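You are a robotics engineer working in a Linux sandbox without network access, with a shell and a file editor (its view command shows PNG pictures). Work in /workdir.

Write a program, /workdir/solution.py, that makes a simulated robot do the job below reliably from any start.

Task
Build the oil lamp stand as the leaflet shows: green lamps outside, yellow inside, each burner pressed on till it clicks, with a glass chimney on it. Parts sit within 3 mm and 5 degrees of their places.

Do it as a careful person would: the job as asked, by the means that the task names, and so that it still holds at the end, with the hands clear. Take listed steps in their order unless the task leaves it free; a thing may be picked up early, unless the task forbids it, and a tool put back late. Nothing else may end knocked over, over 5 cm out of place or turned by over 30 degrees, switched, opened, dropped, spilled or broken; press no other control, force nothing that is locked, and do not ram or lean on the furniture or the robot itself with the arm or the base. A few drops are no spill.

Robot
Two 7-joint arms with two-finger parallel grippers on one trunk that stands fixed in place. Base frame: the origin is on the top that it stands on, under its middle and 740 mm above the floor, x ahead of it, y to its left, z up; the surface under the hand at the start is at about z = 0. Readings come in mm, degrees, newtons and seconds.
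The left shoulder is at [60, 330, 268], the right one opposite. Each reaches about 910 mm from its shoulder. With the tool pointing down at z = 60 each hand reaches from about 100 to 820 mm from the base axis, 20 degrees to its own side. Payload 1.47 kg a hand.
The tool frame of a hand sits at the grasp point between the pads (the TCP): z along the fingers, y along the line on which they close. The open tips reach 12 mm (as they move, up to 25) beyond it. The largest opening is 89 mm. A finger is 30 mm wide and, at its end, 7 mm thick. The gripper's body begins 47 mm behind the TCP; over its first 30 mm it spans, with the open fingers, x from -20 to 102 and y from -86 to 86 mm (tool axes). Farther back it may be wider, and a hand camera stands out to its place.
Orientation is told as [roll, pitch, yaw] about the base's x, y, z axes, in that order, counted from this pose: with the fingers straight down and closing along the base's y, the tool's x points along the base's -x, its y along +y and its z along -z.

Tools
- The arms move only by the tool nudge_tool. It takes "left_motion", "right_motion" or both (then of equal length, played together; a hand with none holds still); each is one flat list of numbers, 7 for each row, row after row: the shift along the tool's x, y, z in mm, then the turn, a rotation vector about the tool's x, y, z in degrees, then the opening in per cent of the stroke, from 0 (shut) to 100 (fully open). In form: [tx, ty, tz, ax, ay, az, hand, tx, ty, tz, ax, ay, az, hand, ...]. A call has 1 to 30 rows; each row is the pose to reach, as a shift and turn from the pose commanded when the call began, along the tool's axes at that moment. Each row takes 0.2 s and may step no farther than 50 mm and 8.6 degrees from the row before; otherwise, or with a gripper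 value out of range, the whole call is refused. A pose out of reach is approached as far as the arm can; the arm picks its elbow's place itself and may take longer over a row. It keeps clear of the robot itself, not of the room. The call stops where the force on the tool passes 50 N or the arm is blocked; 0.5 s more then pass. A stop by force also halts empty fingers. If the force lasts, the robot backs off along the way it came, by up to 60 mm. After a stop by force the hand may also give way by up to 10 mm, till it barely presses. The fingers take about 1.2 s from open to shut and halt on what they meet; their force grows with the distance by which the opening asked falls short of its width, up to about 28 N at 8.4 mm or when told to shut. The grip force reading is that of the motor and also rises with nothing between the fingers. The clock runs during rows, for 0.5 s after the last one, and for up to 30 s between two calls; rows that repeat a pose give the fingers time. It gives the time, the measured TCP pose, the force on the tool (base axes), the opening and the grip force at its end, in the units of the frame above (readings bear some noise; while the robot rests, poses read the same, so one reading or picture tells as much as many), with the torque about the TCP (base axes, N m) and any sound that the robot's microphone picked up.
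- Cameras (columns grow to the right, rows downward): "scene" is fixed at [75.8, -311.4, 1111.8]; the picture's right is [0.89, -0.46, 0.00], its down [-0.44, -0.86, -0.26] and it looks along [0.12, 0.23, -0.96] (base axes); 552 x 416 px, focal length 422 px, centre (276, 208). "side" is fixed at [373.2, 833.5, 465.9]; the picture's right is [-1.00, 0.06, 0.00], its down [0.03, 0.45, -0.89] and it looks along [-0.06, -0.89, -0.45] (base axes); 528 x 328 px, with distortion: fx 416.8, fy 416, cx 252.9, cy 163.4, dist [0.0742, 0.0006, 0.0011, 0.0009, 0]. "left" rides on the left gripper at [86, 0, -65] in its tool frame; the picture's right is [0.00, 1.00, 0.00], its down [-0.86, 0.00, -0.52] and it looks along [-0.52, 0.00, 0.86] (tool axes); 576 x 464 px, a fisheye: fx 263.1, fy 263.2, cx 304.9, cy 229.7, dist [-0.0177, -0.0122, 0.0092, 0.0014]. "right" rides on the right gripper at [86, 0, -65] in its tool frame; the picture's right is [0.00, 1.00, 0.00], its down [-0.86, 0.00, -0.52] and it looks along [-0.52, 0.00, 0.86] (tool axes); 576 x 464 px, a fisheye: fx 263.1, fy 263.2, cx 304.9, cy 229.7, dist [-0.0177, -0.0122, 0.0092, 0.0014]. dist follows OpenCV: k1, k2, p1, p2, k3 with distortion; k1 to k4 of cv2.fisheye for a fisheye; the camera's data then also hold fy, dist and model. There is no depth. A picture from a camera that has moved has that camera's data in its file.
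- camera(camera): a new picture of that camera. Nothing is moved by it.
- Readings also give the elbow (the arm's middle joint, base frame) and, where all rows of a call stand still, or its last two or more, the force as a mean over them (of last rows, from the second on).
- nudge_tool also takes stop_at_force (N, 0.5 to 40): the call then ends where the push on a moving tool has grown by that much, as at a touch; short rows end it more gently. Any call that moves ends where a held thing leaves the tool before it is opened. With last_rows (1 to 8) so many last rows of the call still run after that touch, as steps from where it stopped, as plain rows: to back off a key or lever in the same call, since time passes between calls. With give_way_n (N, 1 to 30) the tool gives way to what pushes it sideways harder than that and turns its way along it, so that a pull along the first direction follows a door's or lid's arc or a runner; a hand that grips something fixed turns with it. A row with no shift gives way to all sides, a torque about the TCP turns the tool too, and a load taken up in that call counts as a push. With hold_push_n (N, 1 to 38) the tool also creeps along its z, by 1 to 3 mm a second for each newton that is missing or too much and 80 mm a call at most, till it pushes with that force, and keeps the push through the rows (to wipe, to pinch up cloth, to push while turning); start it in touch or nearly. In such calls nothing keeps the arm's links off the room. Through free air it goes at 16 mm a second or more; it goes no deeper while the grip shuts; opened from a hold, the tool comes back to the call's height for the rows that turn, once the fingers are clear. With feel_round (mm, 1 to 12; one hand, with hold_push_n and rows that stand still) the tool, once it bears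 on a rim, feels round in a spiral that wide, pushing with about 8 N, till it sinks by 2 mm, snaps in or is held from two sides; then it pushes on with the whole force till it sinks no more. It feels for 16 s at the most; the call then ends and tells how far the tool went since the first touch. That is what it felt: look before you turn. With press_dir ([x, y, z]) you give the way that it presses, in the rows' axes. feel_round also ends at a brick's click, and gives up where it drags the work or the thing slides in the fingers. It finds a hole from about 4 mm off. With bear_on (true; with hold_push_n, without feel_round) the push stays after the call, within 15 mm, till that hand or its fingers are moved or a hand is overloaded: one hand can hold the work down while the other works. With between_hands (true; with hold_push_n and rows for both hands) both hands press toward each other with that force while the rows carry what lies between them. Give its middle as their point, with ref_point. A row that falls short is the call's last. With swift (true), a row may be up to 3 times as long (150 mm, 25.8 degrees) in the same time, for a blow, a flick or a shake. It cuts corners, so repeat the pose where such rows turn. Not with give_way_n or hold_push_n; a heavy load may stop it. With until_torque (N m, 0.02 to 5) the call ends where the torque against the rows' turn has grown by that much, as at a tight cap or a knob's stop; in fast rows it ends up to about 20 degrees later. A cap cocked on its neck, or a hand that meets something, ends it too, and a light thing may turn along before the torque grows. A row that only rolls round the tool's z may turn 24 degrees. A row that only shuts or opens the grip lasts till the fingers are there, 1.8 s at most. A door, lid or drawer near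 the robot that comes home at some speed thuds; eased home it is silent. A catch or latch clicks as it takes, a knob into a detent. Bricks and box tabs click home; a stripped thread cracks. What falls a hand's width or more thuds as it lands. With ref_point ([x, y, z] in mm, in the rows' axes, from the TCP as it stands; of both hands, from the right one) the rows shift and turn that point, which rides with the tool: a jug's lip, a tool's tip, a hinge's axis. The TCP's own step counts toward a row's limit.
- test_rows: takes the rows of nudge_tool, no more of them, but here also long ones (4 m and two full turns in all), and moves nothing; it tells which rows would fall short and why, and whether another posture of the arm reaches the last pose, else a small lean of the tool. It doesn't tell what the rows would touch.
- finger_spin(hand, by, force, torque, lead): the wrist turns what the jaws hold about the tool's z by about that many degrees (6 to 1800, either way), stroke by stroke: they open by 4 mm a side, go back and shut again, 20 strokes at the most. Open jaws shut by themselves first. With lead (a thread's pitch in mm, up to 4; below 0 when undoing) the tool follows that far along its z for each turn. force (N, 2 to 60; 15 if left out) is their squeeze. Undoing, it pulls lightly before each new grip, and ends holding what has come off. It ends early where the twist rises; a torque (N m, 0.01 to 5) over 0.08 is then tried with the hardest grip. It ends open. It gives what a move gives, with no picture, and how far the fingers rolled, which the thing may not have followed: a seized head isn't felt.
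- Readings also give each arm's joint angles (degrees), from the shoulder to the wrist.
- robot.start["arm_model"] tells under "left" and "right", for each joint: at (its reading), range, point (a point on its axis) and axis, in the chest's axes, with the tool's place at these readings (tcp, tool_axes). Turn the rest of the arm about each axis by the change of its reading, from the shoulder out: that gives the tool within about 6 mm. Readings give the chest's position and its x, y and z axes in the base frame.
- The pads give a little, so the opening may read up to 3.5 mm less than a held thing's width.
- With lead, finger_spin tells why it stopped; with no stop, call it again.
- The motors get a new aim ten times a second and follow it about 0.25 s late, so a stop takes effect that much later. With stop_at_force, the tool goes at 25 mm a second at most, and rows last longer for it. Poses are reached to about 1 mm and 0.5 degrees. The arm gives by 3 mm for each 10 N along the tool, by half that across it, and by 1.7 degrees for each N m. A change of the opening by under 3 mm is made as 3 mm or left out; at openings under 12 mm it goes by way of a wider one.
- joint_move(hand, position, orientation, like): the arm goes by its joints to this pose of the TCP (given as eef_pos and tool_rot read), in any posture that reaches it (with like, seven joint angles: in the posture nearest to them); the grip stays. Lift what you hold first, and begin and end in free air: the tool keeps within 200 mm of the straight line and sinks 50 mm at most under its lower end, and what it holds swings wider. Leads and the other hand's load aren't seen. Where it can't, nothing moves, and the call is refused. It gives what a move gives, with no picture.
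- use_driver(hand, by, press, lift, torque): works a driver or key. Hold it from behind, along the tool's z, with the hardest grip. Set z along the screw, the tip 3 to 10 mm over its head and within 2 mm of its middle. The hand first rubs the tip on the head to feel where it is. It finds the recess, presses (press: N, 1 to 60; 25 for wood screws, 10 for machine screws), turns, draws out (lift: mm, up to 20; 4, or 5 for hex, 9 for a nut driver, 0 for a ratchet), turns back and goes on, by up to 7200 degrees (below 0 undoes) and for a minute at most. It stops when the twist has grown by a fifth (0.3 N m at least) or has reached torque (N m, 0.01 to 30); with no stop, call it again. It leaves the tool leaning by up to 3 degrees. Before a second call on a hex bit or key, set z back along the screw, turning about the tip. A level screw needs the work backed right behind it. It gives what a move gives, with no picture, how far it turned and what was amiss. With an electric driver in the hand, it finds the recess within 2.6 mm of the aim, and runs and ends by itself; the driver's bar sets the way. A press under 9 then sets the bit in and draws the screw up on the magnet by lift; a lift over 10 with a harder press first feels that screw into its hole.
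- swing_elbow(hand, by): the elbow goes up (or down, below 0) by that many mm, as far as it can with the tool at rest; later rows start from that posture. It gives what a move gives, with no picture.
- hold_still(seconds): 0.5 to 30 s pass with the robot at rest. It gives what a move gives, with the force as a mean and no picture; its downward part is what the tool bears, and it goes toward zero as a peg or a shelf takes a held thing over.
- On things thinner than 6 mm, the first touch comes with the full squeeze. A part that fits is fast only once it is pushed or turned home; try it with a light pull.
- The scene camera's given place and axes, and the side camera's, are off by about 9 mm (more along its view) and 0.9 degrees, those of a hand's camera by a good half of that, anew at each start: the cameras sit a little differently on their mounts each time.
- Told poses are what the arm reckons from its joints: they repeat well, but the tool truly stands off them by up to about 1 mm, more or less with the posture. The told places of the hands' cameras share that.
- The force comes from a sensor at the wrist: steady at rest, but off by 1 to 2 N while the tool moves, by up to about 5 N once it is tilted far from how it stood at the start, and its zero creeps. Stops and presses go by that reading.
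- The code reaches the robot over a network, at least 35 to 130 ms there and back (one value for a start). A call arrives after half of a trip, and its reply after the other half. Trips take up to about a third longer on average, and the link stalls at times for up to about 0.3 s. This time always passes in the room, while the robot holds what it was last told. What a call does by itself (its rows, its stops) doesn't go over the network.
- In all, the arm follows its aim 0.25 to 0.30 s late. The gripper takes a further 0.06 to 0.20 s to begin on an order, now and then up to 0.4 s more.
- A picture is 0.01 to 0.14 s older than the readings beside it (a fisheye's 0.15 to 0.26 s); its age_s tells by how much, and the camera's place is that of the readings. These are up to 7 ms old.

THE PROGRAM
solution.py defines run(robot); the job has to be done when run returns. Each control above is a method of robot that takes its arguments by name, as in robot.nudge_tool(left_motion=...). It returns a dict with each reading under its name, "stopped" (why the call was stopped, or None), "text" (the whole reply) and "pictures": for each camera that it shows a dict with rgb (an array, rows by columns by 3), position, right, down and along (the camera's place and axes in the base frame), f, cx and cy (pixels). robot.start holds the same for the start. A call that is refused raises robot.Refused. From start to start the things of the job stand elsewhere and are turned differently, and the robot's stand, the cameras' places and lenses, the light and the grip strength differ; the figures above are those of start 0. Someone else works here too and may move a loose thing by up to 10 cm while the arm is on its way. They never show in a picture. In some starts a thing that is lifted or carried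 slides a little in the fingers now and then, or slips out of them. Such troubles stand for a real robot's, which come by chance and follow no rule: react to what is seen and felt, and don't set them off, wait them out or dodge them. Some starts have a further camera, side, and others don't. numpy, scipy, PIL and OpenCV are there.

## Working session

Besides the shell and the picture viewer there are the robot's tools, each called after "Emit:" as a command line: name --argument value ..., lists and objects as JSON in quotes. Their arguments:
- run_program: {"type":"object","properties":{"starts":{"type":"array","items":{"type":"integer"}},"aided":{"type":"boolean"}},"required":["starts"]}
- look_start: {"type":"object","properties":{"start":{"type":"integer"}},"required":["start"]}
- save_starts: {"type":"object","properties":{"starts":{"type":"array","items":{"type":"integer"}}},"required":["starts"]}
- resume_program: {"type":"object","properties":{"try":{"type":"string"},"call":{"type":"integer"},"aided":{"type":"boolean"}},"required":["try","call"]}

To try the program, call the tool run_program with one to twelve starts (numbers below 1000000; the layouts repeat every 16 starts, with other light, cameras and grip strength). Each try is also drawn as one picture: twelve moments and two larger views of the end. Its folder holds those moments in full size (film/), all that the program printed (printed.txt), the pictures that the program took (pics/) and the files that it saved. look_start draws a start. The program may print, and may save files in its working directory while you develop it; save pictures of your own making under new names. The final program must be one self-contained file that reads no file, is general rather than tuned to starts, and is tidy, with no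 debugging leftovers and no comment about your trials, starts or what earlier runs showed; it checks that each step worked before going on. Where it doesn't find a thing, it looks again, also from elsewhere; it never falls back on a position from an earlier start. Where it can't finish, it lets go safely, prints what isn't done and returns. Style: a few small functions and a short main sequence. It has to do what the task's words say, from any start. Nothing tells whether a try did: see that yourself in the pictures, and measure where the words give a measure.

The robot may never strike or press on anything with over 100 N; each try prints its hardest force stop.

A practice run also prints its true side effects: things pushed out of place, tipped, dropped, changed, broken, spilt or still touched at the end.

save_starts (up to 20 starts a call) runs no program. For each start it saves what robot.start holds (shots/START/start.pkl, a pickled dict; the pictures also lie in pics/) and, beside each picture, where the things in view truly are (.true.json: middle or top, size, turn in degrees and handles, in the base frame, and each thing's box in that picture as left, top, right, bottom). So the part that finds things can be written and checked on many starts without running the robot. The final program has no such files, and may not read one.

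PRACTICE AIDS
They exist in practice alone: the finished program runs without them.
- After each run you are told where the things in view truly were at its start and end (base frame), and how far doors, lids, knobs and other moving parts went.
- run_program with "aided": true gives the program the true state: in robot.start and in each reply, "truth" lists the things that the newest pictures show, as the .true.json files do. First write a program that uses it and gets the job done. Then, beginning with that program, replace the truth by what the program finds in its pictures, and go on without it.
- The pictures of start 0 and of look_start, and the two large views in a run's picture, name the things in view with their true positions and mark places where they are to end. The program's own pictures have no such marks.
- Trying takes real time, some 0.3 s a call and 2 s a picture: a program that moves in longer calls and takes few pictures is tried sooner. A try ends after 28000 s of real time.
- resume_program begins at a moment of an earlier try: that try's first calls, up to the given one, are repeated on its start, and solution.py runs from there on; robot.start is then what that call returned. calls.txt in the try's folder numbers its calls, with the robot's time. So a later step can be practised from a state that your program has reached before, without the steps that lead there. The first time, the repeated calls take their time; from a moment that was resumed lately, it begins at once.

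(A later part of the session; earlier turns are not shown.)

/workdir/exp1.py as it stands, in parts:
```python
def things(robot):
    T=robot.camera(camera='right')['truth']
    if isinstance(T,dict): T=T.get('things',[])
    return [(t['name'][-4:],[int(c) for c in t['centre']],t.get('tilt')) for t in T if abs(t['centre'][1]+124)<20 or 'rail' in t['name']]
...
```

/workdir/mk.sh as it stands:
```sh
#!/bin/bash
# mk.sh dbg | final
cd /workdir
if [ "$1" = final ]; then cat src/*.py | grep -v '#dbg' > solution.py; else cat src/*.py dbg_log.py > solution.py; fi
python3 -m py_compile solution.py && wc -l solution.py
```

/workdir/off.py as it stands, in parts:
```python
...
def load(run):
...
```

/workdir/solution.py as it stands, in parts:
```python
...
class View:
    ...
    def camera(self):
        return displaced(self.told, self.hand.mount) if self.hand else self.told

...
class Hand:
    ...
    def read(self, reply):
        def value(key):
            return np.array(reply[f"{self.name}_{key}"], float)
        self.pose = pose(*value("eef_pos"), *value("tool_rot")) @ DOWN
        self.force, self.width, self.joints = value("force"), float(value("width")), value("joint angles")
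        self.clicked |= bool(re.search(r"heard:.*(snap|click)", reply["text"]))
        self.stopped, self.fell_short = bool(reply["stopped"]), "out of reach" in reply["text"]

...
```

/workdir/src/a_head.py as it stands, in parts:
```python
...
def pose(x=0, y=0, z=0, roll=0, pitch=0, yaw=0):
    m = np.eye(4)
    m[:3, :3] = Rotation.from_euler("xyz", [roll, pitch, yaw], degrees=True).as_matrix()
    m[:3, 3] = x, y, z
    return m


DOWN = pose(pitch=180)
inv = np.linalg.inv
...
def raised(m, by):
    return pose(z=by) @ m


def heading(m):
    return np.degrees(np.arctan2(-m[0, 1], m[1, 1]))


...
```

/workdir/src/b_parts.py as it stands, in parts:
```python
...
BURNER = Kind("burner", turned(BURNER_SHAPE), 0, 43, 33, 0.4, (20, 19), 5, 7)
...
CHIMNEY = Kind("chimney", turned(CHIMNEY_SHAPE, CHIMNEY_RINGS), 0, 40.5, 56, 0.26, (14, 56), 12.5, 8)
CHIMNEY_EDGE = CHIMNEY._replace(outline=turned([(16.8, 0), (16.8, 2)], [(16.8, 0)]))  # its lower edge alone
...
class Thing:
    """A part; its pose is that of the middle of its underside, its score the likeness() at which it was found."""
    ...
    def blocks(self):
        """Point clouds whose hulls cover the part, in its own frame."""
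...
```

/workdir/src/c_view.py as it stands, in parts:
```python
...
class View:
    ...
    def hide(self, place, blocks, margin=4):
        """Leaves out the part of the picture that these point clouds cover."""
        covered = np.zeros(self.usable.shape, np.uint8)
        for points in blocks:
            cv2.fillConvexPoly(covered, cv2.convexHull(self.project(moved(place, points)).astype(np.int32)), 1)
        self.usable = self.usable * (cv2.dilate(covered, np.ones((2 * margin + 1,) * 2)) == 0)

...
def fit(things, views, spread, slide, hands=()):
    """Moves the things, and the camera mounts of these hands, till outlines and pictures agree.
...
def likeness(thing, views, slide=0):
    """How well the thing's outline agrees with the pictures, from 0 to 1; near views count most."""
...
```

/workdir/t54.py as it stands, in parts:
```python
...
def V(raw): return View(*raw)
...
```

View /workdir/v/b.png

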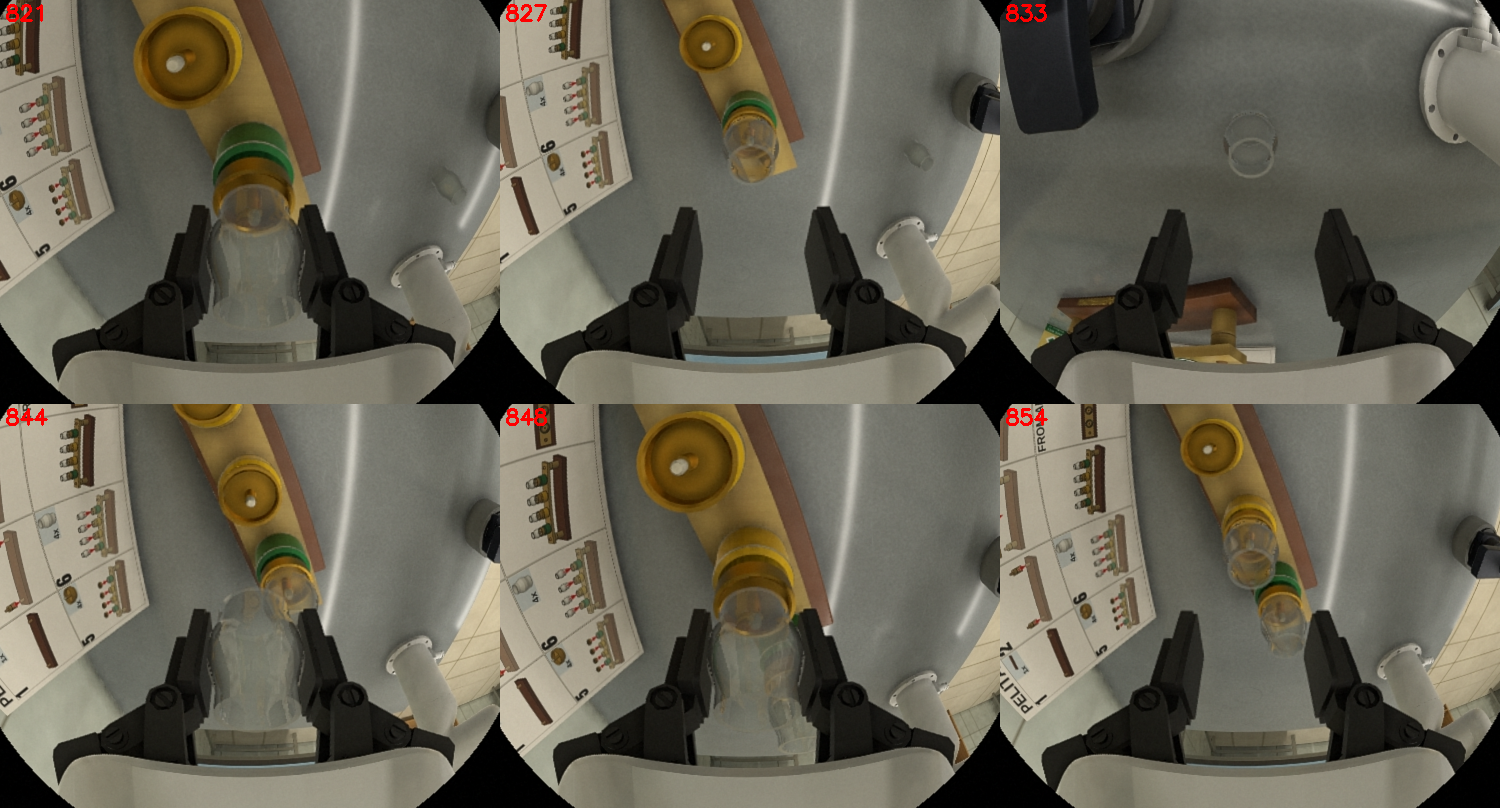

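```bash
cd /workdir && cat > t66.py <<'E'
"""RUN after count: montage of the pictures that follow picture number `after`"""
import cv2,numpy as np,glob,json,sys,os
num=lambda f:int(os.path.basename(f).split('_')[0])
F=sorted(glob.glob(f'runs/{sys.argv[1]}*/pics/*.png'),key=num)
F=[f for f in F if int(sys.argv[2])<num(f)][:int(sys.argv[3])]
ims=[]
for f in F:
    j=json.load(open(f[:-3]+'json')); print(os.path.basename(f),j['position'],j['right'],j['along'])
    im=cv2.imread(f)[60:464,60:560].copy(); cv2.putText(im,os.path.basename(f),(5,20),0,.7,(0,0,255),2); ims.append(im)
ims+=[ims[0]*0]*(-len(ims)%3)
cv2.imwrite('v/b.png',np.vstack([np.hstack(ims[i:i+3]) for i in range(0,len(ims),3)]))
E
rm v/b.png; python3 t66.py 070_start128 854 9
```

```text
863_right.png [329.7, -384.2, 211.6] [0.5003, -0.8658, -0.0005] [-0.4461, -0.2572, -0.8572]
873_right.png [450.3, -79.2, 336.0] [0.9657, 0.2597, 0.0004] [0.1351, -0.5011, -0.8547]
877_right.png [440.9, -41.8, 268.7] [0.9655, 0.2607, 0.0006] [0.1357, -0.5009, -0.8548]
883_right.png [442.6, -41.3, 356.4] [0.9679, 0.2514, 0.0002] [0.1307, -0.5024, -0.8547]
890_right.png [253.0, -424.3, 166.1] [-0.4932, -0.8699, -0.0076] [-0.7448, 0.4266, -0.5131]
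900_right.png [544.0, -248.2, 292.3] [-0.705, -0.7092, -0.0006] [-0.6071, 0.6039, -0.5163]
904_right.png [570.8, -275.1, 225.1] [-0.7092, -0.705, -0.0026] [-0.6064, 0.6119, -0.5078]
910_right.png [572.7, -276.1, 311.8] [-0.7074, -0.7068, -0.0005] [-0.6076, 0.6086, -0.5102]
921_left.png [249.3, 664.2, 329.6] [0.1216, -0.9926, 0.0036] [-0.5168, -0.0664, -0.8536]
```

View /workdir/v/b.png

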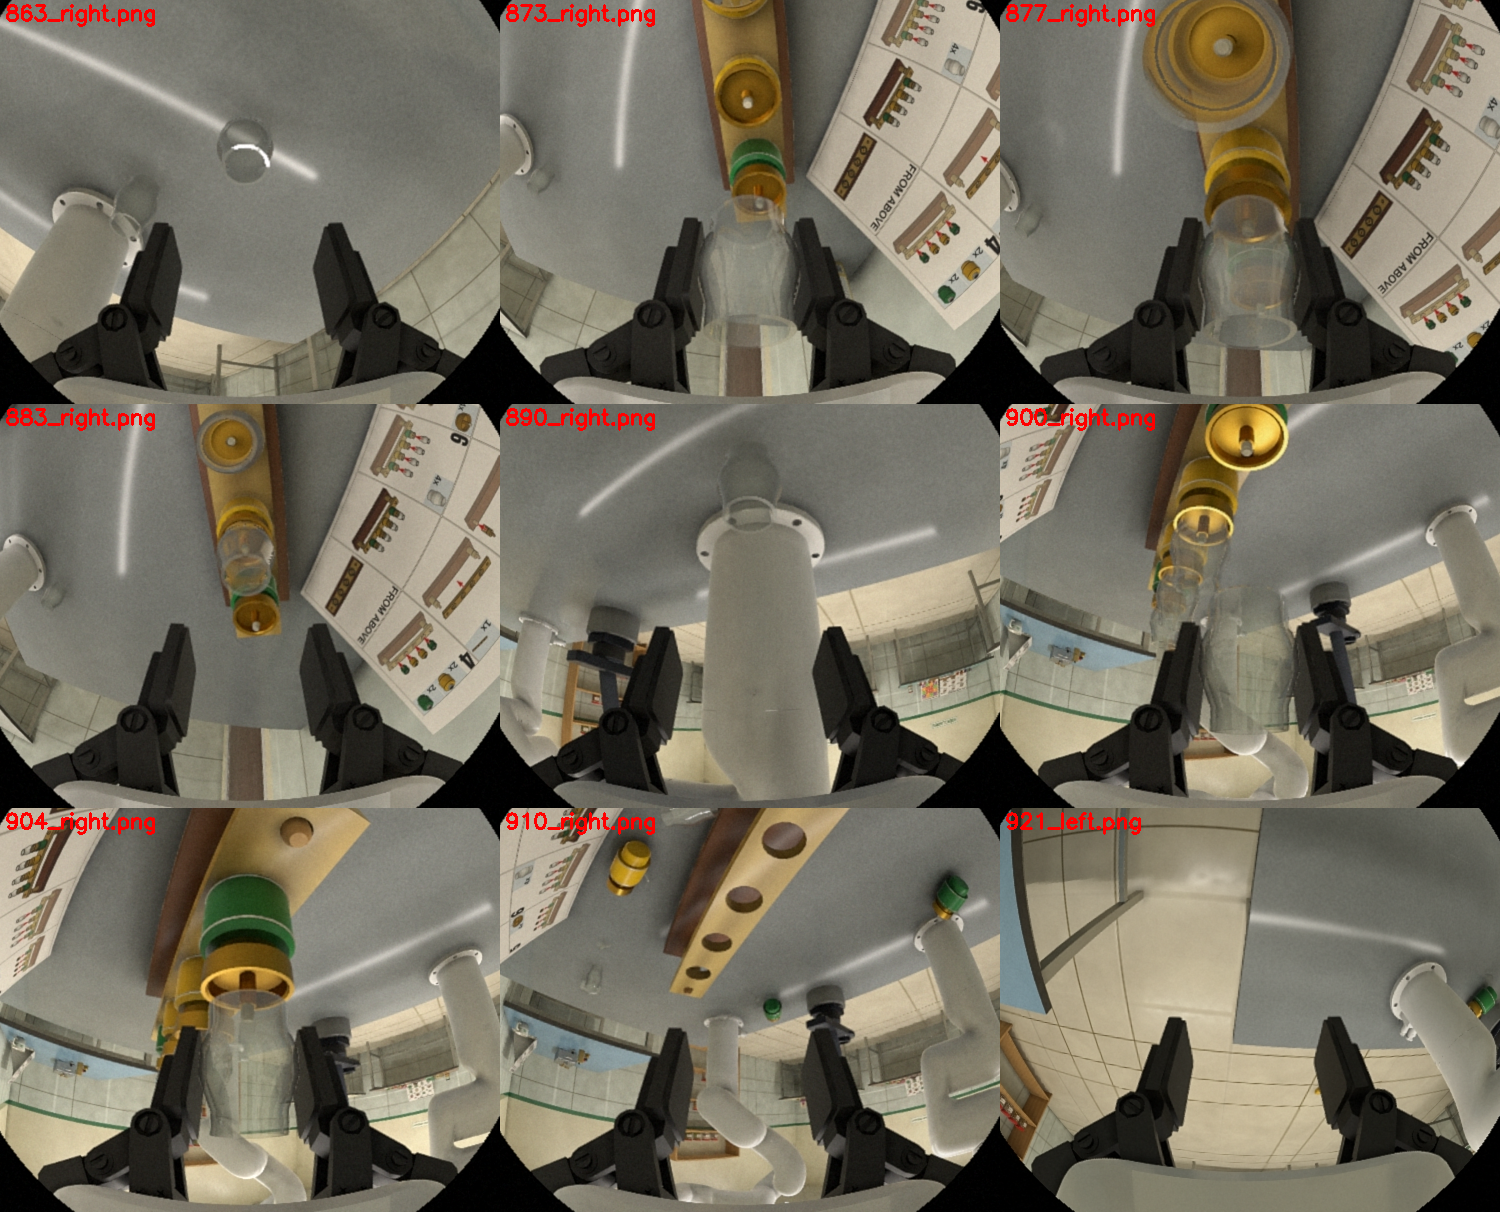

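```bash
cd /workdir && cat exp_chim.py | head -70; ls runs | grep -E "^06[3-7]" | tr '\n' ' '; for r in runs/06[4-6]*; do echo "== $r"; grep -v "^ *$" $r/printed.txt | grep -E "chimney|touch|line|heard|MODE|off" | cut -c1-150 | tail -12; done | head -120
```

```text
EXP=[]
def _truth(name,near):
    T=REC.last.get('truth') or []
    if isinstance(T,dict): T=T.get('things',[])
    T=[t['centre'] for t in T if t['name']==name]
    return np.array(min(T,key=lambda c:np.linalg.norm(np.array(c[:2])-near[:2,3]))) if T else np.full(3,np.nan)
def experiment(room):
    slots=room.empty_slots(CHIMNEY)
    for thing in list(room.lying(CHIMNEY)):
        hand=None
        for hand,grip,slot in plans(room,thing,slots):
            n0=REC.n
            with suppress(NoWay): take(hand,room,thing,grip)
            if hand.held: break
        if not hand or not hand.held: continue
        base=dict(hand=hand.name,lean=grip.lean,take=(n0,REC.n),grip=hand.grip.copy(),src=thing.pose.copy(),mount=hand.mount.copy())
        for slot in slots:
            with suppress(NoWay):
                place=aim_at(hand,room,slot,arrive(hand,room,puts(hand,room,hand.held,slot,grip)))
                e=dict(base,aim=REC.n,place=place,samples=[],grip2=hand.grip.copy())
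                tool=place@inv(hand.grip)
                hand.glide(raised(tool,hand.aim[2,3]-tool[2,3]))
                hand.glide(raised(tool,14),15)
                for d in ((0,0),(1.3,1.7),(-1.6,-1.3)):
                    if any(d): hand.glide(pose(*d)@raised(tool,14))
                    hand.look(); e['samples'].append((REC.n,hand.pose.copy(),_truth('lamp chimney',place),_truth('wick burner',place)))
                hand.glide(raised(tool,81))
                EXP.append(e); _pickle.dump(EXP,open('exp.pkl','wb'))
        for slot in room.free_slots(CHIMNEY):
            with suppress(NoWay):
                set_down(hand,room,slot,grip); break
_fill_all=fill_all
def fill_all(room,kind):
    if kind is CHIMNEY and not EXP: experiment(room)
    _fill_all(room,kind)
063_start100 063_start92 063_start94 063_start97 063_start98 063_start99 064_start94 065_start94 067_start102 067_start103 067_start104 067_start106 067_start110 067_start116 == runs/064_start94
scene lamp chimney [401.0, 33.0, 181.0] 0 82.0
scene lamp chimney [404.0, -45.0, 181.0] 0 -53.0
scene lamp chimney [406.0, -125.0, 196.0] 0 -164.0
right lamp chimney [401.0, 33.0, 181.0] 0 82.0
right lamp chimney [404.0, -45.0, 181.0] 0 -53.0
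right lamp chimney [406.0, -125.0, 196.0] 0 -164.0
8 [406.1, -126.6, 200.2] [0.3, -1.3, -0.6] 41.0 ['heard: thud, thud, thud, thud']
9 [406.2, -126.4, 199.1] [-0.2, -0.6, -0.4] 41.0 ['heard: thud']
== runs/065_start94
  File "<frozen runpy>", line 203, in _run_module_as_main
  File "<frozen runpy>", line 88, in _run_code
  File "solution.py", line 549, in run
  File "solution.py", line 469, in glide
    self.follow(self.line(goal, step))
  File "solution.py", line 465, in follow
```

```bash
cd /workdir && grep -v "^ *$" runs/064_start94/printed.txt | cut -c1-150 | head -60; sed -n '/^def run/,$p' runs/064_start94/solution.py | head -40; echo; grep -v "^ *$" runs/065_start94/printed.txt | cut -c1-150 | head -30;  sed -n '/^def run/,$p' runs/065_start94/solution.py | head -40; grep -n -B14 -A3 "thud" runs/067_start103/printed.txt | cut -c1-170 | head -50
```

```text
[405.8, -127.1, 207.4]
scene bamboo post [399.0, 88.0, 72.0] 0 155.0
scene bamboo post [412.0, -257.0, 72.0] 0 -2.0
scene bamboo rail [405.0, -84.0, 98.0] 0 -88.0
scene lamp tank [410.0, -200.0, 121.0] 0 18.0
scene lamp tank [405.0, -45.0, 121.0] 0 5.0
scene lamp chimney [401.0, 33.0, 181.0] 0 82.0
scene lamp tank [407.0, -123.0, 121.0] 0 122.0
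scene lamp chimney [404.0, -45.0, 181.0] 0 -53.0
scene lamp tank [401.0, 33.0, 121.0] 0 -59.0
scene lamp chimney [406.0, -125.0, 196.0] 0 -164.0
scene wick burner [405.0, -45.0, 160.0] 0 122.0
scene wick burner [407.0, -123.0, 160.0] 0 -74.0
scene wick burner [401.0, 33.0, 160.0] 0 -154.0
scene wick burner [410.0, -200.0, 160.0] 0 -158.0
right bamboo post [399.0, 88.0, 72.0] 0 155.0
right bamboo post [412.0, -257.0, 72.0] 0 -2.0
right bamboo rail [405.0, -84.0, 98.0] 0 -88.0
right lamp tank [410.0, -200.0, 121.0] 0 18.0
right lamp tank [405.0, -45.0, 121.0] 0 5.0
right lamp chimney [401.0, 33.0, 181.0] 0 82.0
right lamp tank [407.0, -123.0, 121.0] 0 122.0
right lamp chimney [404.0, -45.0, 181.0] 0 -53.0
right lamp tank [401.0, 33.0, 121.0] 0 -59.0
right lamp chimney [406.0, -125.0, 196.0] 0 -164.0
right wick burner [405.0, -45.0, 160.0] 0 122.0
right wick burner [407.0, -123.0, 160.0] 0 -74.0
right wick burner [401.0, 33.0, 160.0] 0 -154.0
right wick burner [410.0, -200.0, 160.0] 0 -158.0
0 [405.8, -127.0, 206.9] [-0.1, -0.7, -0.5] 39.2 []
     [('tank', [407.0, -123.0, 121.0], 0), ('mney', [406.0, -125.0, 195.0], 0), ('rner', [407.0, -123.0, 160.0], 0)]
1 [405.9, -127.1, 205.4] [-0.2, -0.7, -0.4] 39.2 []
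     [('tank', [407.0, -123.0, 121.0], 0), ('mney', [406.0, -125.0, 194.0], 0), ('rner', [407.0, -123.0, 160.0], 0)]
2 [406.1, -126.8, 204.2] [-0.1, -0.5, -0.4] 39.2 []
     [('tank', [407.0, -123.0, 121.0], 0), ('mney', [406.0, -125.0, 193.0], 0), ('rner', [407.0, -123.0, 160.0], 0)]
3 [406.1, -126.8, 204.3] [-0.2, -0.6, -0.4] 39.2 []
     [('tank', [407.0, -123.0, 121.0], 0), ('mney', [406.0, -125.0, 193.0], 0), ('rner', [407.0, -123.0, 160.0], 0)]
4 [405.8, -126.8, 203.1] [-0.1, -0.8, -0.3] 39.2 []
     [('tank', [407.0, -123.0, 121.0], 0), ('mney', [406.0, -125.0, 192.0], 0), ('rner', [407.0, -123.0, 160.0], 0)]
5 [405.8, -126.9, 202.1] [-0.2, -0.8, -0.4] 39.2 []
     [('tank', [407.0, -123.0, 121.0], 0), ('mney', [406.0, -125.0, 190.0], 0), ('rner', [407.0, -123.0, 160.0], 0)]
6 [405.9, -126.9, 202.2] [0.2, -0.7, -0.2] 39.2 []
     [('tank', [407.0, -123.0, 121.0], 0), ('mney', [406.0, -125.0, 190.0], 0), ('rner', [407.0, -123.0, 160.0], 0)]
7 [405.9, -126.9, 201.0] [0.2, -0.5, -0.2] 39.2 []
     [('tank', [407.0, -123.0, 121.0], 1), ('mney', [406.0, -125.0, 189.0], 0), ('rner', [407.0, -123.0, 160.0], 1)]
8 [406.1, -126.6, 200.2] [0.3, -1.3, -0.6] 41.0 ['heard: thud, thud, thud, thud']
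     [('tank', [211.0, -135.0, 27.0], 76), ('tank', [405.0, -125.0, 128.0], 82), ('mney', [141.0, -143.0, 29.0], 86), ('mney', [406.0, -131.0, 213.0],
9 [406.2, -126.4, 199.1] [-0.2, -0.6, -0.4] 41.0 ['heard: thud']
     [('tank', [191.0, -136.0, 24.0], 90), ('tank', [406.0, -125.0, 128.0], 80), ('mney', [407.0, -131.0, 212.0], 70), ('rner', [368.0, -122.0, 134.0]
10 [406.1, -126.4, 199.1] [-0.3, -0.7, -0.7] 41.0 []
     [('tank', [191.0, -136.0, 24.0], 90), ('tank', [406.0, -125.0, 128.0], 80), ('mney', [407.0, -131.0, 212.0], 70), ('rner', [368.0, -122.0, 134.0]
11 [406.3, -126.5, 198.0] [-0.3, -0.5, -0.3] 41.0 []
     [('tank', [191.0, -136.0, 24.0], 90), ('tank', [406.0, -125.0, 128.0], 80), ('mney', [407.0, -131.0, 211.0], 70), ('rner', [368.0, -122.0, 134.0]
12 [406.2, -126.6, 197.0] [-0.1, -0.4, -0.3] 41.0 []
     [('tank', [191.0, -136.0, 24.0], 90), ('tank', [406.0, -125.0, 128.0], 80), ('mney', [407.0, -131.0, 210.0], 70), ('rner', [368.0, -122.0, 134.0]
13 [406.2, -126.6, 197.0] [0.2, -0.5, -0.3] 41.0 []
     [('tank', [191.0, -136.0, 24.0], 90), ('tank', [406.0, -125.0, 128.0], 80), ('mney', [407.0, -131.0, 210.0], 70), ('rner', [368.0, -122.0, 134.0]
14 [406.3, -126.2, 196.1] [0.3, -0.8, -0.4] 41.0 []
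     [('tank', [191.0, -136.0, 24.0], 90), ('tank', [406.0, -125.0, 128.0], 80), ('mney', [407.0, -131.0, 208.0], 70), ('rner', [368.0, -122.0, 134.0]
15 [406.1, -126.4, 194.7] [0.0, -0.6, -0.6] 41.0 []
def run(robot):
    print(robot.start.get('right_eef_pos'))
    for cam in ('scene','right'):
        r=robot.camera(camera=cam); T=r.get('truth')
        if isinstance(T,dict): T=T.get('things',[])
        for t in T:
            if t['centre'][2]>60: print(cam,t['name'],t['centre'],t.get('tilt'),t.get('yaw'))
    for k in range(16):
        r=robot.nudge_tool(right_motion=[0.26*0.8,0,0.966*0.8,0,0,0,0]*2)
        print(k,r['right_eef_pos'],r['right_force'],r['right_width'],[l for l in r['text'].split('\n') if 'heard' in l])
        T=robot.camera(camera='right')['truth']
        if isinstance(T,dict): T=T.get('things',[])
        print('    ',[(t['name'][-4:],t['centre'],t.get('tilt')) for t in T if abs(t['centre'][1]+124)<20])
        if 'crash' in r['text']: break
    for _ in range(30): print(' '*90)

(0, 0) [('tank', [407, -123, 121], 0), ('mney', [407, -123, 195], 0), ('rner', [407, -123, 160], 0)] 
    -> [ 407.4 -124.8  194.4] [-0.2 -0.6 -0.2] 39.2 False [('rail', [405, -84, 98], 0), ('tank', [407, -123, 121], 0), ('mney', [407, -122, 183], 0), 
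(0, 1) [('tank', [407, -123, 121], 0), ('mney', [407, -121, 195], 0), ('rner', [407, -123, 160], 0)] 
    -> [ 407.  -123.6  194.6] [-0.2 -0.9 -0.6] 39.2 False [('rail', [405, -84, 98], 0), ('tank', [407, -122, 121], 0), ('mney', [407, -121, 183], 0), 
(0, -1) [('tank', [407, -122, 121], 0), ('mney', [406, -123, 195], 0), ('rner', [407, -122, 160], 0)] 
    -> [ 406.6 -125.7  194.2] [-0.1 -0.3 -0.3] 39.2 False [('rail', [405, -84, 98], 0), ('tank', [407, -122, 121], 0), ('mney', [407, -123, 183], 0), 
(1, 0) [('tank', [407, -122, 121], 0), ('mney', [408, -123, 196], 0), ('rner', [407, -122, 160], 0)] 
    -> [ 407.7 -124.9  194.2] [ 0.1 -0.3 -0.5] 39.2 False [('rail', [405, -84, 98], 0), ('tank', [407, -123, 121], 0), ('mney', [408, -122, 183], 0), 
(-1, 0) [('tank', [407, -123, 121], 0), ('mney', [406, -123, 195], 0), ('rner', [407, -123, 160], 0)] 
    -> [ 406.  -124.7  194.6] [-0.3 -0.6 -0.7] 39.2 False [('rail', [405, -84, 98], 0), ('tank', [407, -123, 121], 0), ('mney', [406, -122, 183], 0), 
(0, 1.8) [('tank', [406, -122, 121], 0), ('mney', [407, -120, 196], 0), ('rner', [406, -122, 160], 0)] 
    -> [ 407.1 -122.7  202. ] [-0.2 -0.7  0.6] 39.2 True [('rail', [405, -84, 98], 0), ('tank', [407, -122, 121], 0), ('mney', [407, -120, 190], 0), (
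(1.8, 0) [('tank', [407, -122, 121], 0), ('mney', [408, -122, 196], 1), ('rner', [407, -122, 160], 0)] 
    -> [ 408.4 -124.8  194. ] [-0.2 -0.6 -0.4] 39.2 False [('rail', [405, -84, 98], 0), ('tank', [407, -123, 121], 0), ('mney', [408, -123, 182], 1), 
(-1.8, 0) [('tank', [407, -123, 121], 0), ('mney', [405, -123, 196], 0), ('rner', [407, -123, 160], 0)] 
    -> [ 405.  -125.2  194.2] [ 0.  -0.5 -0.5] 39.2 False [('rail', [405, -84, 98], 0), ('tank', [406, -123, 121], 0), ('mney', [405, -123, 182], 0), 
Traceback (most recent call last):
  File "solution.py", line 549, in run
    h.glide(raised(h.aim,207.4-h.aim[2,3]),3)
    ~~~~~~~^^^^^^^^^^^^^^^^^^^^^^^^^^^^^^^^^^
  File "solution.py", line 469, in glide
    self.follow(self.line(goal, step))
    ~~~~~~~~~~~^^^^^^^^^^^^^^^^^^^^^^^
  File "solution.py", line 465, in follow
    raise (Trouble if self.stopped else NoWay)(f"the {self.name} hand was held up on its way")
<run_path>.Trouble: the right hand was held up on its way
def run(robot):
    h=Hand(robot,'right'); h.opening=0
    top=pose(406.8,-124.9,207.4,0,-15,90)@DOWN
    for dx,dy in OFFS:
        h.glide(pose(dx,dy)@top); h.play([h.aim]*2)
        a=things(robot)
        h.play(h.line(raised(h.aim,-13),1.5),stop_at_force=3)
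        print((dx,dy),a[1:],'\n    ->',h.pose[:3,3].round(1),h.force,h.width,h.stopped,things(robot))
        if abs(h.width-39.2)>.6: break
        h.glide(raised(h.aim,207.4-h.aim[2,3]),3)
    for _ in range(30): print(' '*90)
215-    see chimney [-1.5  0.8 -0. ] 0.66 err[0.  0.4 0. ] tilt 0 [1190 t=1577]
216-    grip 39.5 [-0.1 -0.3 -0.4] [1194 t=1584]
217-    slid 0.0 0.49 err[ 0.4  0.2 -0.7] tilt 0 [1200 t=1590]
218-    see lamp [-1.5  1.   0. ] 0.77  [1200 t=1590]
219-    touch [-0.6  0.1  0.1  0.2  0.1 -0. ] [-0.1  0.1 -1.3] [1203 t=1596]
220-    centre [-1.1 -0.6]
221-    see chimney [-0.7  0.2 -0. ] 0.55 err[-0.1 -0.7  1.2] tilt 0 [1208 t=1601]
222-chimney  [231. 120.] -> [368. -83. 154.] [1208 t=1601] plans l0
223-    see chimney [ 0.7 -0.3 -0. ] 0.58 err[0.7 0.4 0. ] tilt 0 [1214 t=1608]
224-    grip 39.9 [ 0.  -0.1 -0.9] [1218 t=1615]
225-    slid -0.5 0.52 err[-0.3 -0.   0.2] tilt 0 [1224 t=1622]
226-    see lamp [ 0.1 -0.9  0. ] 0.73  [1224 t=1622]
227-    touch [ 0.2 -0.9  0.2 -0.2 -0.   0. ] [-0.4  0.6 -1.2] [1227 t=1629]
228-    centre [-0.2 -1.1]
229:   [1229] nudge_tool ['heard: pop, thud, thud, thud, thud']
230:   [1230] nudge_tool ['heard: thud, thud, thud, thud']
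231-    see chimney [5.7 4.8 0. ] 0.08 err[154.8  44.  154.2] tilt 0 [1232 t=1634]
232-Looking again: the chimney is not where it was.
233-  kept 0  leaflet [ 2. -0.  0. -0. -0. -1.] 0.79  foot [ 364.4 -121.6] 88.0 0.27 err[ 0.4 -0.6 -0.5] tilt 0
```

```bash
cd /workdir && cp solution.py old/solution_070.py && cp -r src old/src_070 && ./mk.sh final >/dev/null && python3 - <<'E'
s=open('solution.py').read(); s=s[:s.index('def run(robot):')]+'''def things(robot,near):
    T=robot.camera(camera='right')['truth']
    if isinstance(T,dict): T=T.get('things',[])
    return [(t['name'][-4:],t['centre'],t.get('tilt')) for t in T if np.hypot(*(np.array(t['centre'][:2])-near))<20]
def run(robot):
    r=robot.hold_still(seconds=0.5); near=np.array([492,-195])
    print(r['right_eef_pos'],r['right_tool_rot'],r['right_width'],things(robot,near))
    print([t for t in robot.camera(camera='right')['truth'] if 'chimney' in t['name']][-1])
    for k in range(13):
        r=robot.nudge_tool(right_motion=[0.469,0,0.883,0,0,0,0]*2)
        print(k,r['right_eef_pos'],r['right_force'],r['right_width'],[l for l in r['text'].split('\\n') if 'heard' in l],things(robot,near))
        if 'thud' in r['text']: break
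    for _ in range(30): print(' '*90)
'''
open('solution.py','w').write(s)
import numpy as np
exec(open('src/a_head.py').read())
T=pose(0,0,0,0,-28,0)@DOWN; print(inv(T)[:3,:3]@np.array([0,0,-1]))
E
```

```text
[0.46947156 0.         0.88294759]
```

Emit:
resume_program --try "070_start128" --call 847 --aided true

```text
start 128: the program ran to its end; ended at 1291 s after 29 calls; force stops 0; side effects: pelita glass3 is still touched; picture: runs/071_start128/film.png
truly, at the start (base frame, mm): stand foot middle [448.0, -87.0, 30.0], turned -68.0 degrees; bamboo post middle [349.0, 397.0, 44.0], turned 100.0 degrees; bamboo post middle [279.0, -325.0, 44.0], turned -121.0 degrees; bamboo rail middle [277.0, 26.0, 8.0], turned -91.0 degrees; lamp tank middle [151.0, -477.0, 29.0], turned 70.0 degrees; lamp chimney middle [255.0, -426.0, 28.0], turned -115.0 degrees; lamp tank middle [145.0, 249.0, 29.0], turned -102.0 degrees; lamp chimney middle [507.0, 205.0, 28.0], turned 27.0 degrees; lamp tank middle [431.0, -421.0, 29.0], turned 63.0 degrees; lamp chimney middle [119.0, 109.0, 28.0], turned -103.0 degrees; lamp tank middle [201.0, 378.0, 29.0], turned -53.0 degrees; lamp chimney middle [155.0, -369.0, 28.0], turned 138.0 degrees; wick burner middle [412.0, 226.0, 17.0], turned -140.0 degrees; wick burner middle [246.0, -217.0, 17.0], turned 60.0 degrees; wick burner middle [314.0, 280.0, 17.0], turned 124.0 degrees; wick burner middle [298.0, -549.0, 17.0], turned 24.0 degrees
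truly, at the end (base frame, mm): stand foot middle [448.0, -87.0, 30.0], turned -68.0 degrees; bamboo post middle [384.0, 73.0, 72.0], turned 55.0 degrees; bamboo post middle [513.0, -246.0, 72.0], turned -121.0 degrees; bamboo rail middle [449.0, -87.0, 98.0], turned -68.0 degrees; lamp tank middle [493.0, -196.0, 121.0], turned 99.0 degrees; lamp chimney middle [464.0, -124.0, 181.0], turned -40.0 degrees; lamp tank middle [434.0, -51.0, 121.0], turned -87.0 degrees; lamp chimney middle [404.0, 22.0, 181.0], turned 27.0 degrees; lamp tank middle [463.0, -124.0, 121.0], turned 109.0 degrees; lamp chimney middle [434.0, -50.0, 181.0], turned -15.0 degrees; lamp tank middle [405.0, 22.0, 121.0], turned -144.0 degrees; lamp chimney middle [493.0, -196.0, 183.0], turned 123.0 degrees; wick burner middle [434.0, -51.0, 160.0], turned -60.0 degrees; wick burner middle [463.0, -124.0, 160.0], turned 150.0 degrees; wick burner middle [405.0, 22.0, 160.0], turned 33.0 degrees; wick burner middle [493.0, -196.0, 160.0], turned -74.0 degrees
```

```bash
cd /workdir && grep -v "^ *$" runs/071_start128/printed.txt | cut -c1-330
```

```text
[497.6, -200.5, 208.6] [-0.2, -28.4, 134.9] 40.8 [('tank', [492.0, -195.0, 121.0], 0), ('mney', [494.0, -196.0, 196.0], 1), ('rner', [492.0, -195.0, 160.0], 0)]
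{'name': 'lamp chimney', 'centre': [494.0, -196.0, 196.0], 'size': [41.0, 39.0, 56.0], 'yaw': 123.0, 'tilt': 1, 'foot_top_z': [168.0, 225.0]}
0 [497.6, -200.8, 207.3] [0.6, -0.3, -0.1] 40.8 [] [('tank', [492.0, -195.0, 121.0], 0), ('mney', [494.0, -196.0, 195.0], 1), ('rner', [492.0, -195.0, 160.0], 0)]
1 [497.3, -200.9, 205.8] [0.5, -0.1, 0.1] 40.8 [] [('tank', [492.0, -195.0, 121.0], 0), ('mney', [493.0, -196.0, 194.0], 1), ('rner', [492.0, -195.0, 160.0], 0)]
2 [497.4, -200.5, 204.8] [0.5, -0.4, 0.4] 40.8 [] [('tank', [492.0, -195.0, 121.0], 0), ('mney', [493.0, -196.0, 193.0], 1), ('rner', [492.0, -195.0, 160.0], 0)]
3 [497.3, -200.8, 203.5] [0.4, 0.0, 0.0] 40.8 [] [('tank', [492.0, -195.0, 121.0], 0), ('mney', [493.0, -196.0, 192.0], 1), ('rner', [492.0, -195.0, 160.0], 0)]
4 [497.3, -200.7, 202.4] [0.6, -0.2, 0.1] 40.8 [] [('tank', [492.0, -195.0, 121.0], 0), ('mney', [493.0, -196.0, 190.0], 1), ('rner', [492.0, -195.0, 160.0], 0)]
5 [497.3, -200.7, 202.6] [0.5, -0.2, 0.1] 40.8 [] [('tank', [492.0, -195.0, 121.0], 0), ('mney', [493.0, -196.0, 191.0], 1), ('rner', [492.0, -195.0, 160.0], 0)]
6 [497.4, -200.5, 201.4] [0.5, 0.2, 0.3] 40.8 [] [('tank', [492.0, -195.0, 121.0], 0), ('mney', [493.0, -196.0, 189.0], 1), ('rner', [492.0, -195.0, 160.0], 0)]
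7 [497.4, -200.8, 200.0] [0.3, -0.2, 0.0] 40.8 [] [('tank', [493.0, -196.0, 121.0], 0), ('mney', [493.0, -196.0, 188.0], 1), ('rner', [493.0, -196.0, 160.0], 0)]
8 [497.1, -200.7, 198.8] [0.4, 0.0, 0.4] 40.8 [] [('tank', [493.0, -196.0, 121.0], 0), ('mney', [493.0, -196.0, 187.0], 1), ('rner', [493.0, -196.0, 160.0], 0)]
9 [497.1, -200.9, 197.6] [0.1, 0.0, 0.2] 40.8 [] [('tank', [493.0, -196.0, 121.0], 0), ('mney', [493.0, -196.0, 185.0], 1), ('rner', [493.0, -196.0, 160.0], 0)]
10 [497.2, -200.8, 196.5] [0.4, -0.2, 0.1] 40.8 [] [('tank', [493.0, -196.0, 121.0], 0), ('mney', [493.0, -196.0, 184.0], 1), ('rner', [493.0, -196.0, 160.0], 0)]
11 [497.0, -200.9, 195.3] [0.6, 0.0, 0.1] 40.8 [] [('tank', [493.0, -196.0, 121.0], 0), ('mney', [493.0, -196.0, 183.0], 1), ('rner', [493.0, -196.0, 160.0], 0)]
12 [497.1, -200.9, 195.4] [0.4, -0.1, 0.3] 40.8 [] [('tank', [493.0, -196.0, 121.0], 0), ('mney', [493.0, -196.0, 183.0], 1), ('rner', [493.0, -196.0, 160.0], 0)]
```

```bash
cd /workdir && ./mk.sh final >/dev/null; ls runs/067*/exp.pkl runs/067*/log.pkl; for t in t60 t61 t62 t63; do echo "== $t"; cat $t.py | cut -c1-220; done | head -110
```

```text
runs/067_start102/exp.pkl
runs/067_start102/log.pkl
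runs/067_start103/exp.pkl
runs/067_start103/log.pkl
runs/067_start104/exp.pkl
runs/067_start104/log.pkl
runs/067_start106/exp.pkl
runs/067_start106/log.pkl
runs/067_start110/exp.pkl
runs/067_start110/log.pkl
runs/067_start116/exp.pkl
runs/067_start116/log.pkl
== t60
from t54 import *
D=pickle.load(open('/tmp/hov.pkl','rb')); R=pickle.load(open('/tmp/R.pkl','rb'))
def F(kind,place,views,spread,slide):
    t=Thing(kind,place); fit([t],views,spread,slide); return t
for e,row in zip(D,R):
    T=pose(yaw=-heading(e['samples'][0][1]))[:3,:3]
    for j in (0,1,'A'):
        hov=V(e['hov'][j] if j!='A' else e['aimv']); p=hov.tool@e['grip']
        for nm,r in (('x16',16),('x167',16.7)):
            K=CHIMNEY._replace(outline=turned([(r,0),(r,2)],[(r,0)]))
            c=F(K,p,[hov],(2,0,0,0,0,0),2); row['c%s_%s'%(nm,j)]=T@(c.pose-p)[:3,3]; row['k%s_%s'%(nm,j)]=likeness(c,[hov])
pickle.dump(R,open('/tmp/R.pkl','wb'))
G={k:np.array([r[k] for r in R]) for k in R[0]}
def st(n,e): print('%-22s'%n,e.mean().round(2),e.std().round(2),np.percentile(abs(e-e.mean()),[50,90,100]).round(2),'by lean',[e[G['lean']==l].mean().round(1).item() for l in(-15,0,15)])
X=lambda k:G[k][:,0]; Y=lambda k:G[k][:,1]
for k in('x16_0','x167_0','x167_1','x167_A'): st(k,X('ch')-X('c'+k)); print('   lk',np.percentile(G['k'+k],[0,10,50]).round(2))
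rel=X('ch')-X('la'); st('now',rel)
for j in '01':
  for cols in (['cx167_'+j],['cx167_'+j,'lgal'+j],['cx167_'+j,'lall'+j],['cx167_'+j,'lgal'+j,'lall'+j],['cx167_A']):
    A=np.c_[np.ones(len(rel)),*map(X,cols)]; w=np.linalg.lstsq(A,rel,rcond=None)[0]; st(str(w.round(2))+cols[-1],rel-A@w)
rel=Y('ch')-Y('la'); st('y now',rel)
for cols in (['lgal0'],['lall0'],['lall1'],['lgal0','lall0']):
    A=np.c_[np.ones(len(rel)),*map(Y,cols)]; w=np.linalg.lstsq(A,rel,rcond=None)[0]; st(str(w.round(2))+cols[-1],rel-A@w)
== t61
"""refines the chimney's rings"""
from t54 import *
D=pickle.load(open('/tmp/hov.pkl','rb'))
S=[]
for e in D[::2]:
    ch=np.mean([c-(0,0,28)-(p@e['grip'])[:3,3] for _,p,c,b in e['samples']],0)
    v=V(e['hov'][0]); del v.rgb,v.smooth; S.append((v,pose(*ch*(1,1,0))@v.tool@e['grip']))
def score(r,z,half=0):
    out=[]
    for v,p in S:
        e=ring(0,z,r,60)
        if half: e=e[(e[:,:2]@moved(inv(p),v.camera()[:3,3])[:2])*half>0]
        out.append(Sighting(Thing(CHIMNEY._replace(outline=lambda eye:e),p),v).score)
    return np.mean(out)
for z in (54,55,55.5,56,56.5,57,58): print(z,*['%3d'%(100*score(r,z)) for r in np.arange(12,18.1,.5)])
print()
for z in (-1,0,1): print(z,*['%3d'%(100*score(r,z,1)) for r in np.arange(12,18.1,.5)])
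print('  ',*['%3.1f'%r for r in np.arange(12,18.1,.5)])
== t62
from t54 import *
D=pickle.load(open('/tmp/hov.pkl','rb'))
def F(kind,place,views,spread,slide):
    t=Thing(kind,place); fit([t],views,spread,slide); return t
SH=[(16.8,0),(16.8,10),(20.3,22),(20.3,31),(15.5,47),(15.5,56.3)]
K=dict(old=CHIMNEY,new=CHIMNEY._replace(outline=turned(SH,[(16.8,0),(20.3,27),(15.5,56.3),(13.3,56.3)])),
       nob=CHIMNEY._replace(outline=turned(SH,[(16.8,0),(15.5,56.3),(13.3,56.3)])))
R=[];seen={}
for e in D:
    T=pose(yaw=-heading(e['samples'][0][1]))[:3,:3]; S=pose(yaw=-heading(e['gpose']))[:3,:3]
    ch=np.mean([c-(0,0,28)-(p@e['grip'])[:3,3] for _,p,c,b in e['samples']],0)
    la=e['samples'][0][3]-(0,0,160.3-154.2)-e['place'][:3,3]
    row=dict(ch=T@ch,la=T@la,lean=e['lean']); L0=raised(e['place'],-62.2)
    hov=V(e['hov'][0]); p=hov.tool@e['grip']; key=e['run'],e['take']
    if key not in seen:
        pick=V(e['pick']); seen[key]={k:F(K[k],e['src']@pose(3,2),[pick],ON_TABLE,24) for k in K}; seen[key]['v']={k:likeness(seen[key][k],[pick]) for k in K}
    for k in K:
        row['src'+k]=S@(e['srctrue']-(0,0,28)-seen[key][k].pose[:3,3]); row['srck'+k]=seen[key]['v'][k]
        for dz in (0,2):
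            c=F(K[k],raised(p,dz),[hov],(2,0,2,0,0,0),4); row['c%s%d'%(k,dz)]=T@(c.pose-p)[:3,3]; row['k'+k]=likeness(c,[hov])
    hov.hide(p,Thing(CHIMNEY,p).blocks(),3)
    l=F(BURNER,raised(L0,51.4),[hov],(2,2,0,0,0,0),2); row['lb']=T@(l.pose-L0)[:3,3]; row['kb']=likeness(l,[hov])
    R.append(row)
G={k:np.array([r[k] for r in R]) for k in R[0]}
def st(n,e): print('%-16s'%n,e.mean(0).round(2),e.std(0).round(2),np.percentile(np.hypot(*(e-e.mean(0))[:,:2].T),[50,90,100]).round(2),'by lean',[e[G['lean']==l,0].mean().round(1).item() for l in(-15,0,15)])
st('now',G['ch']-G['la'])
for k in K:
    st('src '+k,G['src'+k]); print('   lk',G['srck'+k].mean().round(2),G['k'+k].mean().round(2),G['k'+k].min().round(2))
    for dz in (0,2): st(' ch %s%d'%(k,dz),G['ch']-G['c%s%d'%(k,dz)]); st('    rel',G['ch']-G['c%s%d'%(k,dz)]-G['la']+G['lb']*(.5,.5,0))
st('lb',G['la']-G['lb']*(1,1,0)); print(np.percentile(G['kb'],[0,10,50]))
== t63
from t54 import *
import io,contextlib
D=pickle.load(open('/tmp/hov.pkl','rb')); A=[]
for e in D:
  for j in (0,1):
    T=pose(yaw=-heading(e['samples'][0][1]))[:3,:3]
    ch=np.mean([c-(0,0,28)-(p@e['grip'])[:3,3] for _,p,c,b in e['samples']],0)
    v=V(e['hov'][j]); h=v.hand; h.glide=lambda *a:None; h.look=lambda:v; h.grip=e['grip'].copy(); h.held=Thing(CHIMNEY,pose())
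    with contextlib.redirect_stdout(io.StringIO()): p=line_up(h,Thing(LAMP,raised(e['place'],-62.2)),e['place'])
    c=ch-(v.tool@h.grip-v.tool@e['grip'])[:3,3]; l=e['samples'][0][3]-p[:3,3]
    A.append((T@(c-l))[:2])
A=np.array(A); print(A.mean(0).round(2),A.std(0).round(2),np.percentile(np.hypot(*A.T),[50,90,99,100]).round(2))
```

```bash
cd /workdir && cat t54.py | cut -c1-200; ls -la /tmp/hov.pkl; cat > t67.py <<'E'
from t54 import *
D=pickle.load(open('/tmp/hov.pkl','rb')); R=[]
def F(kind,place,views,spread,slide):
    t=Thing(kind,place); fit([t],views,spread,slide); return t
for e in D:
    T=pose(yaw=-heading(e['samples'][0][1]))[:3,:3]
    ch=np.mean([c-(0,0,28)-(p@e['grip'])[:3,3] for _,p,c,b in e['samples']],0)
    la=np.mean([b for _,p,c,b in e['samples']],0)-(0,0,160.3-154.2)-e['place'][:3,3]
    for j in (0,1):
        row=dict(ch=T@ch,la=T@la,lean=e['lean'],key=hash((e['run'],e['take']))%100000)
        v=V(e['hov'][j]); p=v.tool@e['grip']; B=raised(e['place'],-62.2+51.4)
        c=F(CHIMNEY_EDGE,p,[v],(2,0,0,0,0,0),2); row['e']=T@(c.pose-p)[:3,3]; row['k']=likeness(c,[v])
        c2=F(CHIMNEY_EDGE,p,[v],(2,2,2,0,0,0),2); row['e3']=T@(c2.pose-p)[:3,3]
        v.hide(c.pose,Thing(CHIMNEY,p).blocks(),3)
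        row['b']=T@(F(BURNER,B,[v],(2,2,0,0,0,0),2).pose-B)[:3,3]
        row['b3']=T@(F(BURNER,B,[v],(2,2,2,0,0,0),2).pose-B)[:3,3]
        R.append(row)
pickle.dump(R,open('/tmp/R2.pkl','wb'))
G={k:np.array([r[k] for r in R]) for k in R[0]}
rel=G['ch']-G['la']
for l in np.unique(G['lean']):
    m=G['lean']==l; print('lean',l,'n',m.sum(),'chimneys',len(set(G['key'][m])))
    def st(n,x): print('   %-12s'%n,x[m].mean(0).round(2),x[m].std(0).round(2),np.percentile(np.hypot(*x[m][:,:2].T),[50,90,100]).round(2))
    st('none',rel); st('now',rel-G['e']+G['b']/2); st('half',rel-G['e']/2+G['b']/2); st('full',rel-G['e']+G['b']); st('xyz',rel-G['e3']*(1,0,1)+G['b3']/2); st('xyzfull',rel-G['e3']+G['b3'])
E
python3 t67.py
```

```text
"""collects the hover experiments"""
from off import *
import copy
def V(raw): return View(*raw)
def one(d):
    L=pickle.load(open(d+'/log.pkl','rb')); E=pickle.load(open(d+'/exp.pkl','rb')); r=Rb(); r.start=L[0][2]
    H={n:Hand(r,n) for n in('left','right')}
    def at(i,h):
        while h.name+'_eef_pos' not in L[i][2]: i-=1
        h.read(L[i][2]); return h.pose.copy()
    for e in E:
        h=H[e['hand']]; h.mount=e['mount']; h.robot=None
        def view(i): at(i,h); return (L[i][2]['pictures'][h.name],copy.copy(h))
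        i=max(i for i in range(e['take'][0],e['take'][1]+1) if L[i][0]=='camera')
        e['pick']=view(i); e['gpose']=at(e['take'][1]-1,h); e['gw']=h.width; e['aimv']=view(e['aim']); e['hov']=[view(s[0]) for s in e['samples']]; e['run']=d[14:]
        T=L[i][2]['truth']; T=T['things'] if isinstance(T,dict) else T
        e['srctrue']=min((np.array(t['centre']) for t in T if 'chimney' in t['name']),key=lambda c:np.linalg.norm(c[:2]-e['src'][:2,3]))
    return E
if __name__=='__main__':
    D=[]
    for d in sorted(glob.glob('runs/067*')): D+=one(d)
    pickle.dump(D,open('/tmp/hov.pkl','wb')); print(len(D))
-rw-r--r-- 1 agent agent 327670930 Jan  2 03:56 /tmp/hov.pkl
lean -15 n 32 chimneys 4
   none         [-0.46  0.24  0.22] [0.67 0.5  0.33] [0.87 1.41 1.69]
   now          [-0.36  0.27  0.22] [0.56 0.49 0.33] [0.81 1.2  1.61]
   half         [-0.38  0.27  0.22] [0.55 0.49 0.33] [0.81 1.24 1.6 ]
   full         [-0.31  0.3   0.22] [0.56 0.51 0.33] [0.83 1.27 1.57]
   xyz          [ 0.5   0.27 -0.76] [0.63 0.46 0.41] [0.86 1.43 1.75]
   xyzfull      [ 0.96  0.15 -1.32] [0.64 0.46 0.61] [1.15 1.75 2.  ]
lean 0 n 144 chimneys 18
   none         [-0.12  0.02  0.3 ] [0.63 0.42 0.26] [0.6  1.1  2.31]
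   now          [0.06 0.08 0.3 ] [0.42 0.4  0.26] [0.5  0.84 1.7 ]
   half         [-0.02  0.08  0.3 ] [0.47 0.4  0.26] [0.52 0.9  1.53]
   full         [0.09 0.14 0.3 ] [0.46 0.43 0.26] [0.5  1.02 1.92]
   xyz          [ 0.66  0.08 -0.75] [0.45 0.39 0.52] [0.77 1.32 1.73]
   xyzfull      [ 0.96  0.03 -1.32] [0.56 0.39 0.69] [1.01 1.74 2.21]
lean 15 n 16 chimneys 2
   none         [-0.05 -0.55  0.3 ] [0.34 0.39 0.19] [0.64 1.07 1.14]
   now          [ 0.06 -0.26  0.3 ] [0.4  0.25 0.19] [0.52 0.73 0.85]
   half         [-0.12 -0.26  0.3 ] [0.42 0.25 0.19] [0.57 0.78 0.94]
   full         [-0.19  0.03  0.3 ] [0.74 0.36 0.19] [0.8  1.05 1.35]
   xyz          [ 0.26 -0.28 -0.33] [0.42 0.27 0.37] [0.56 0.92 1.  ]
   xyzfull      [ 0.08 -0.26 -0.56] [0.78 0.34 0.63] [0.81 1.23 1.3 ]
```

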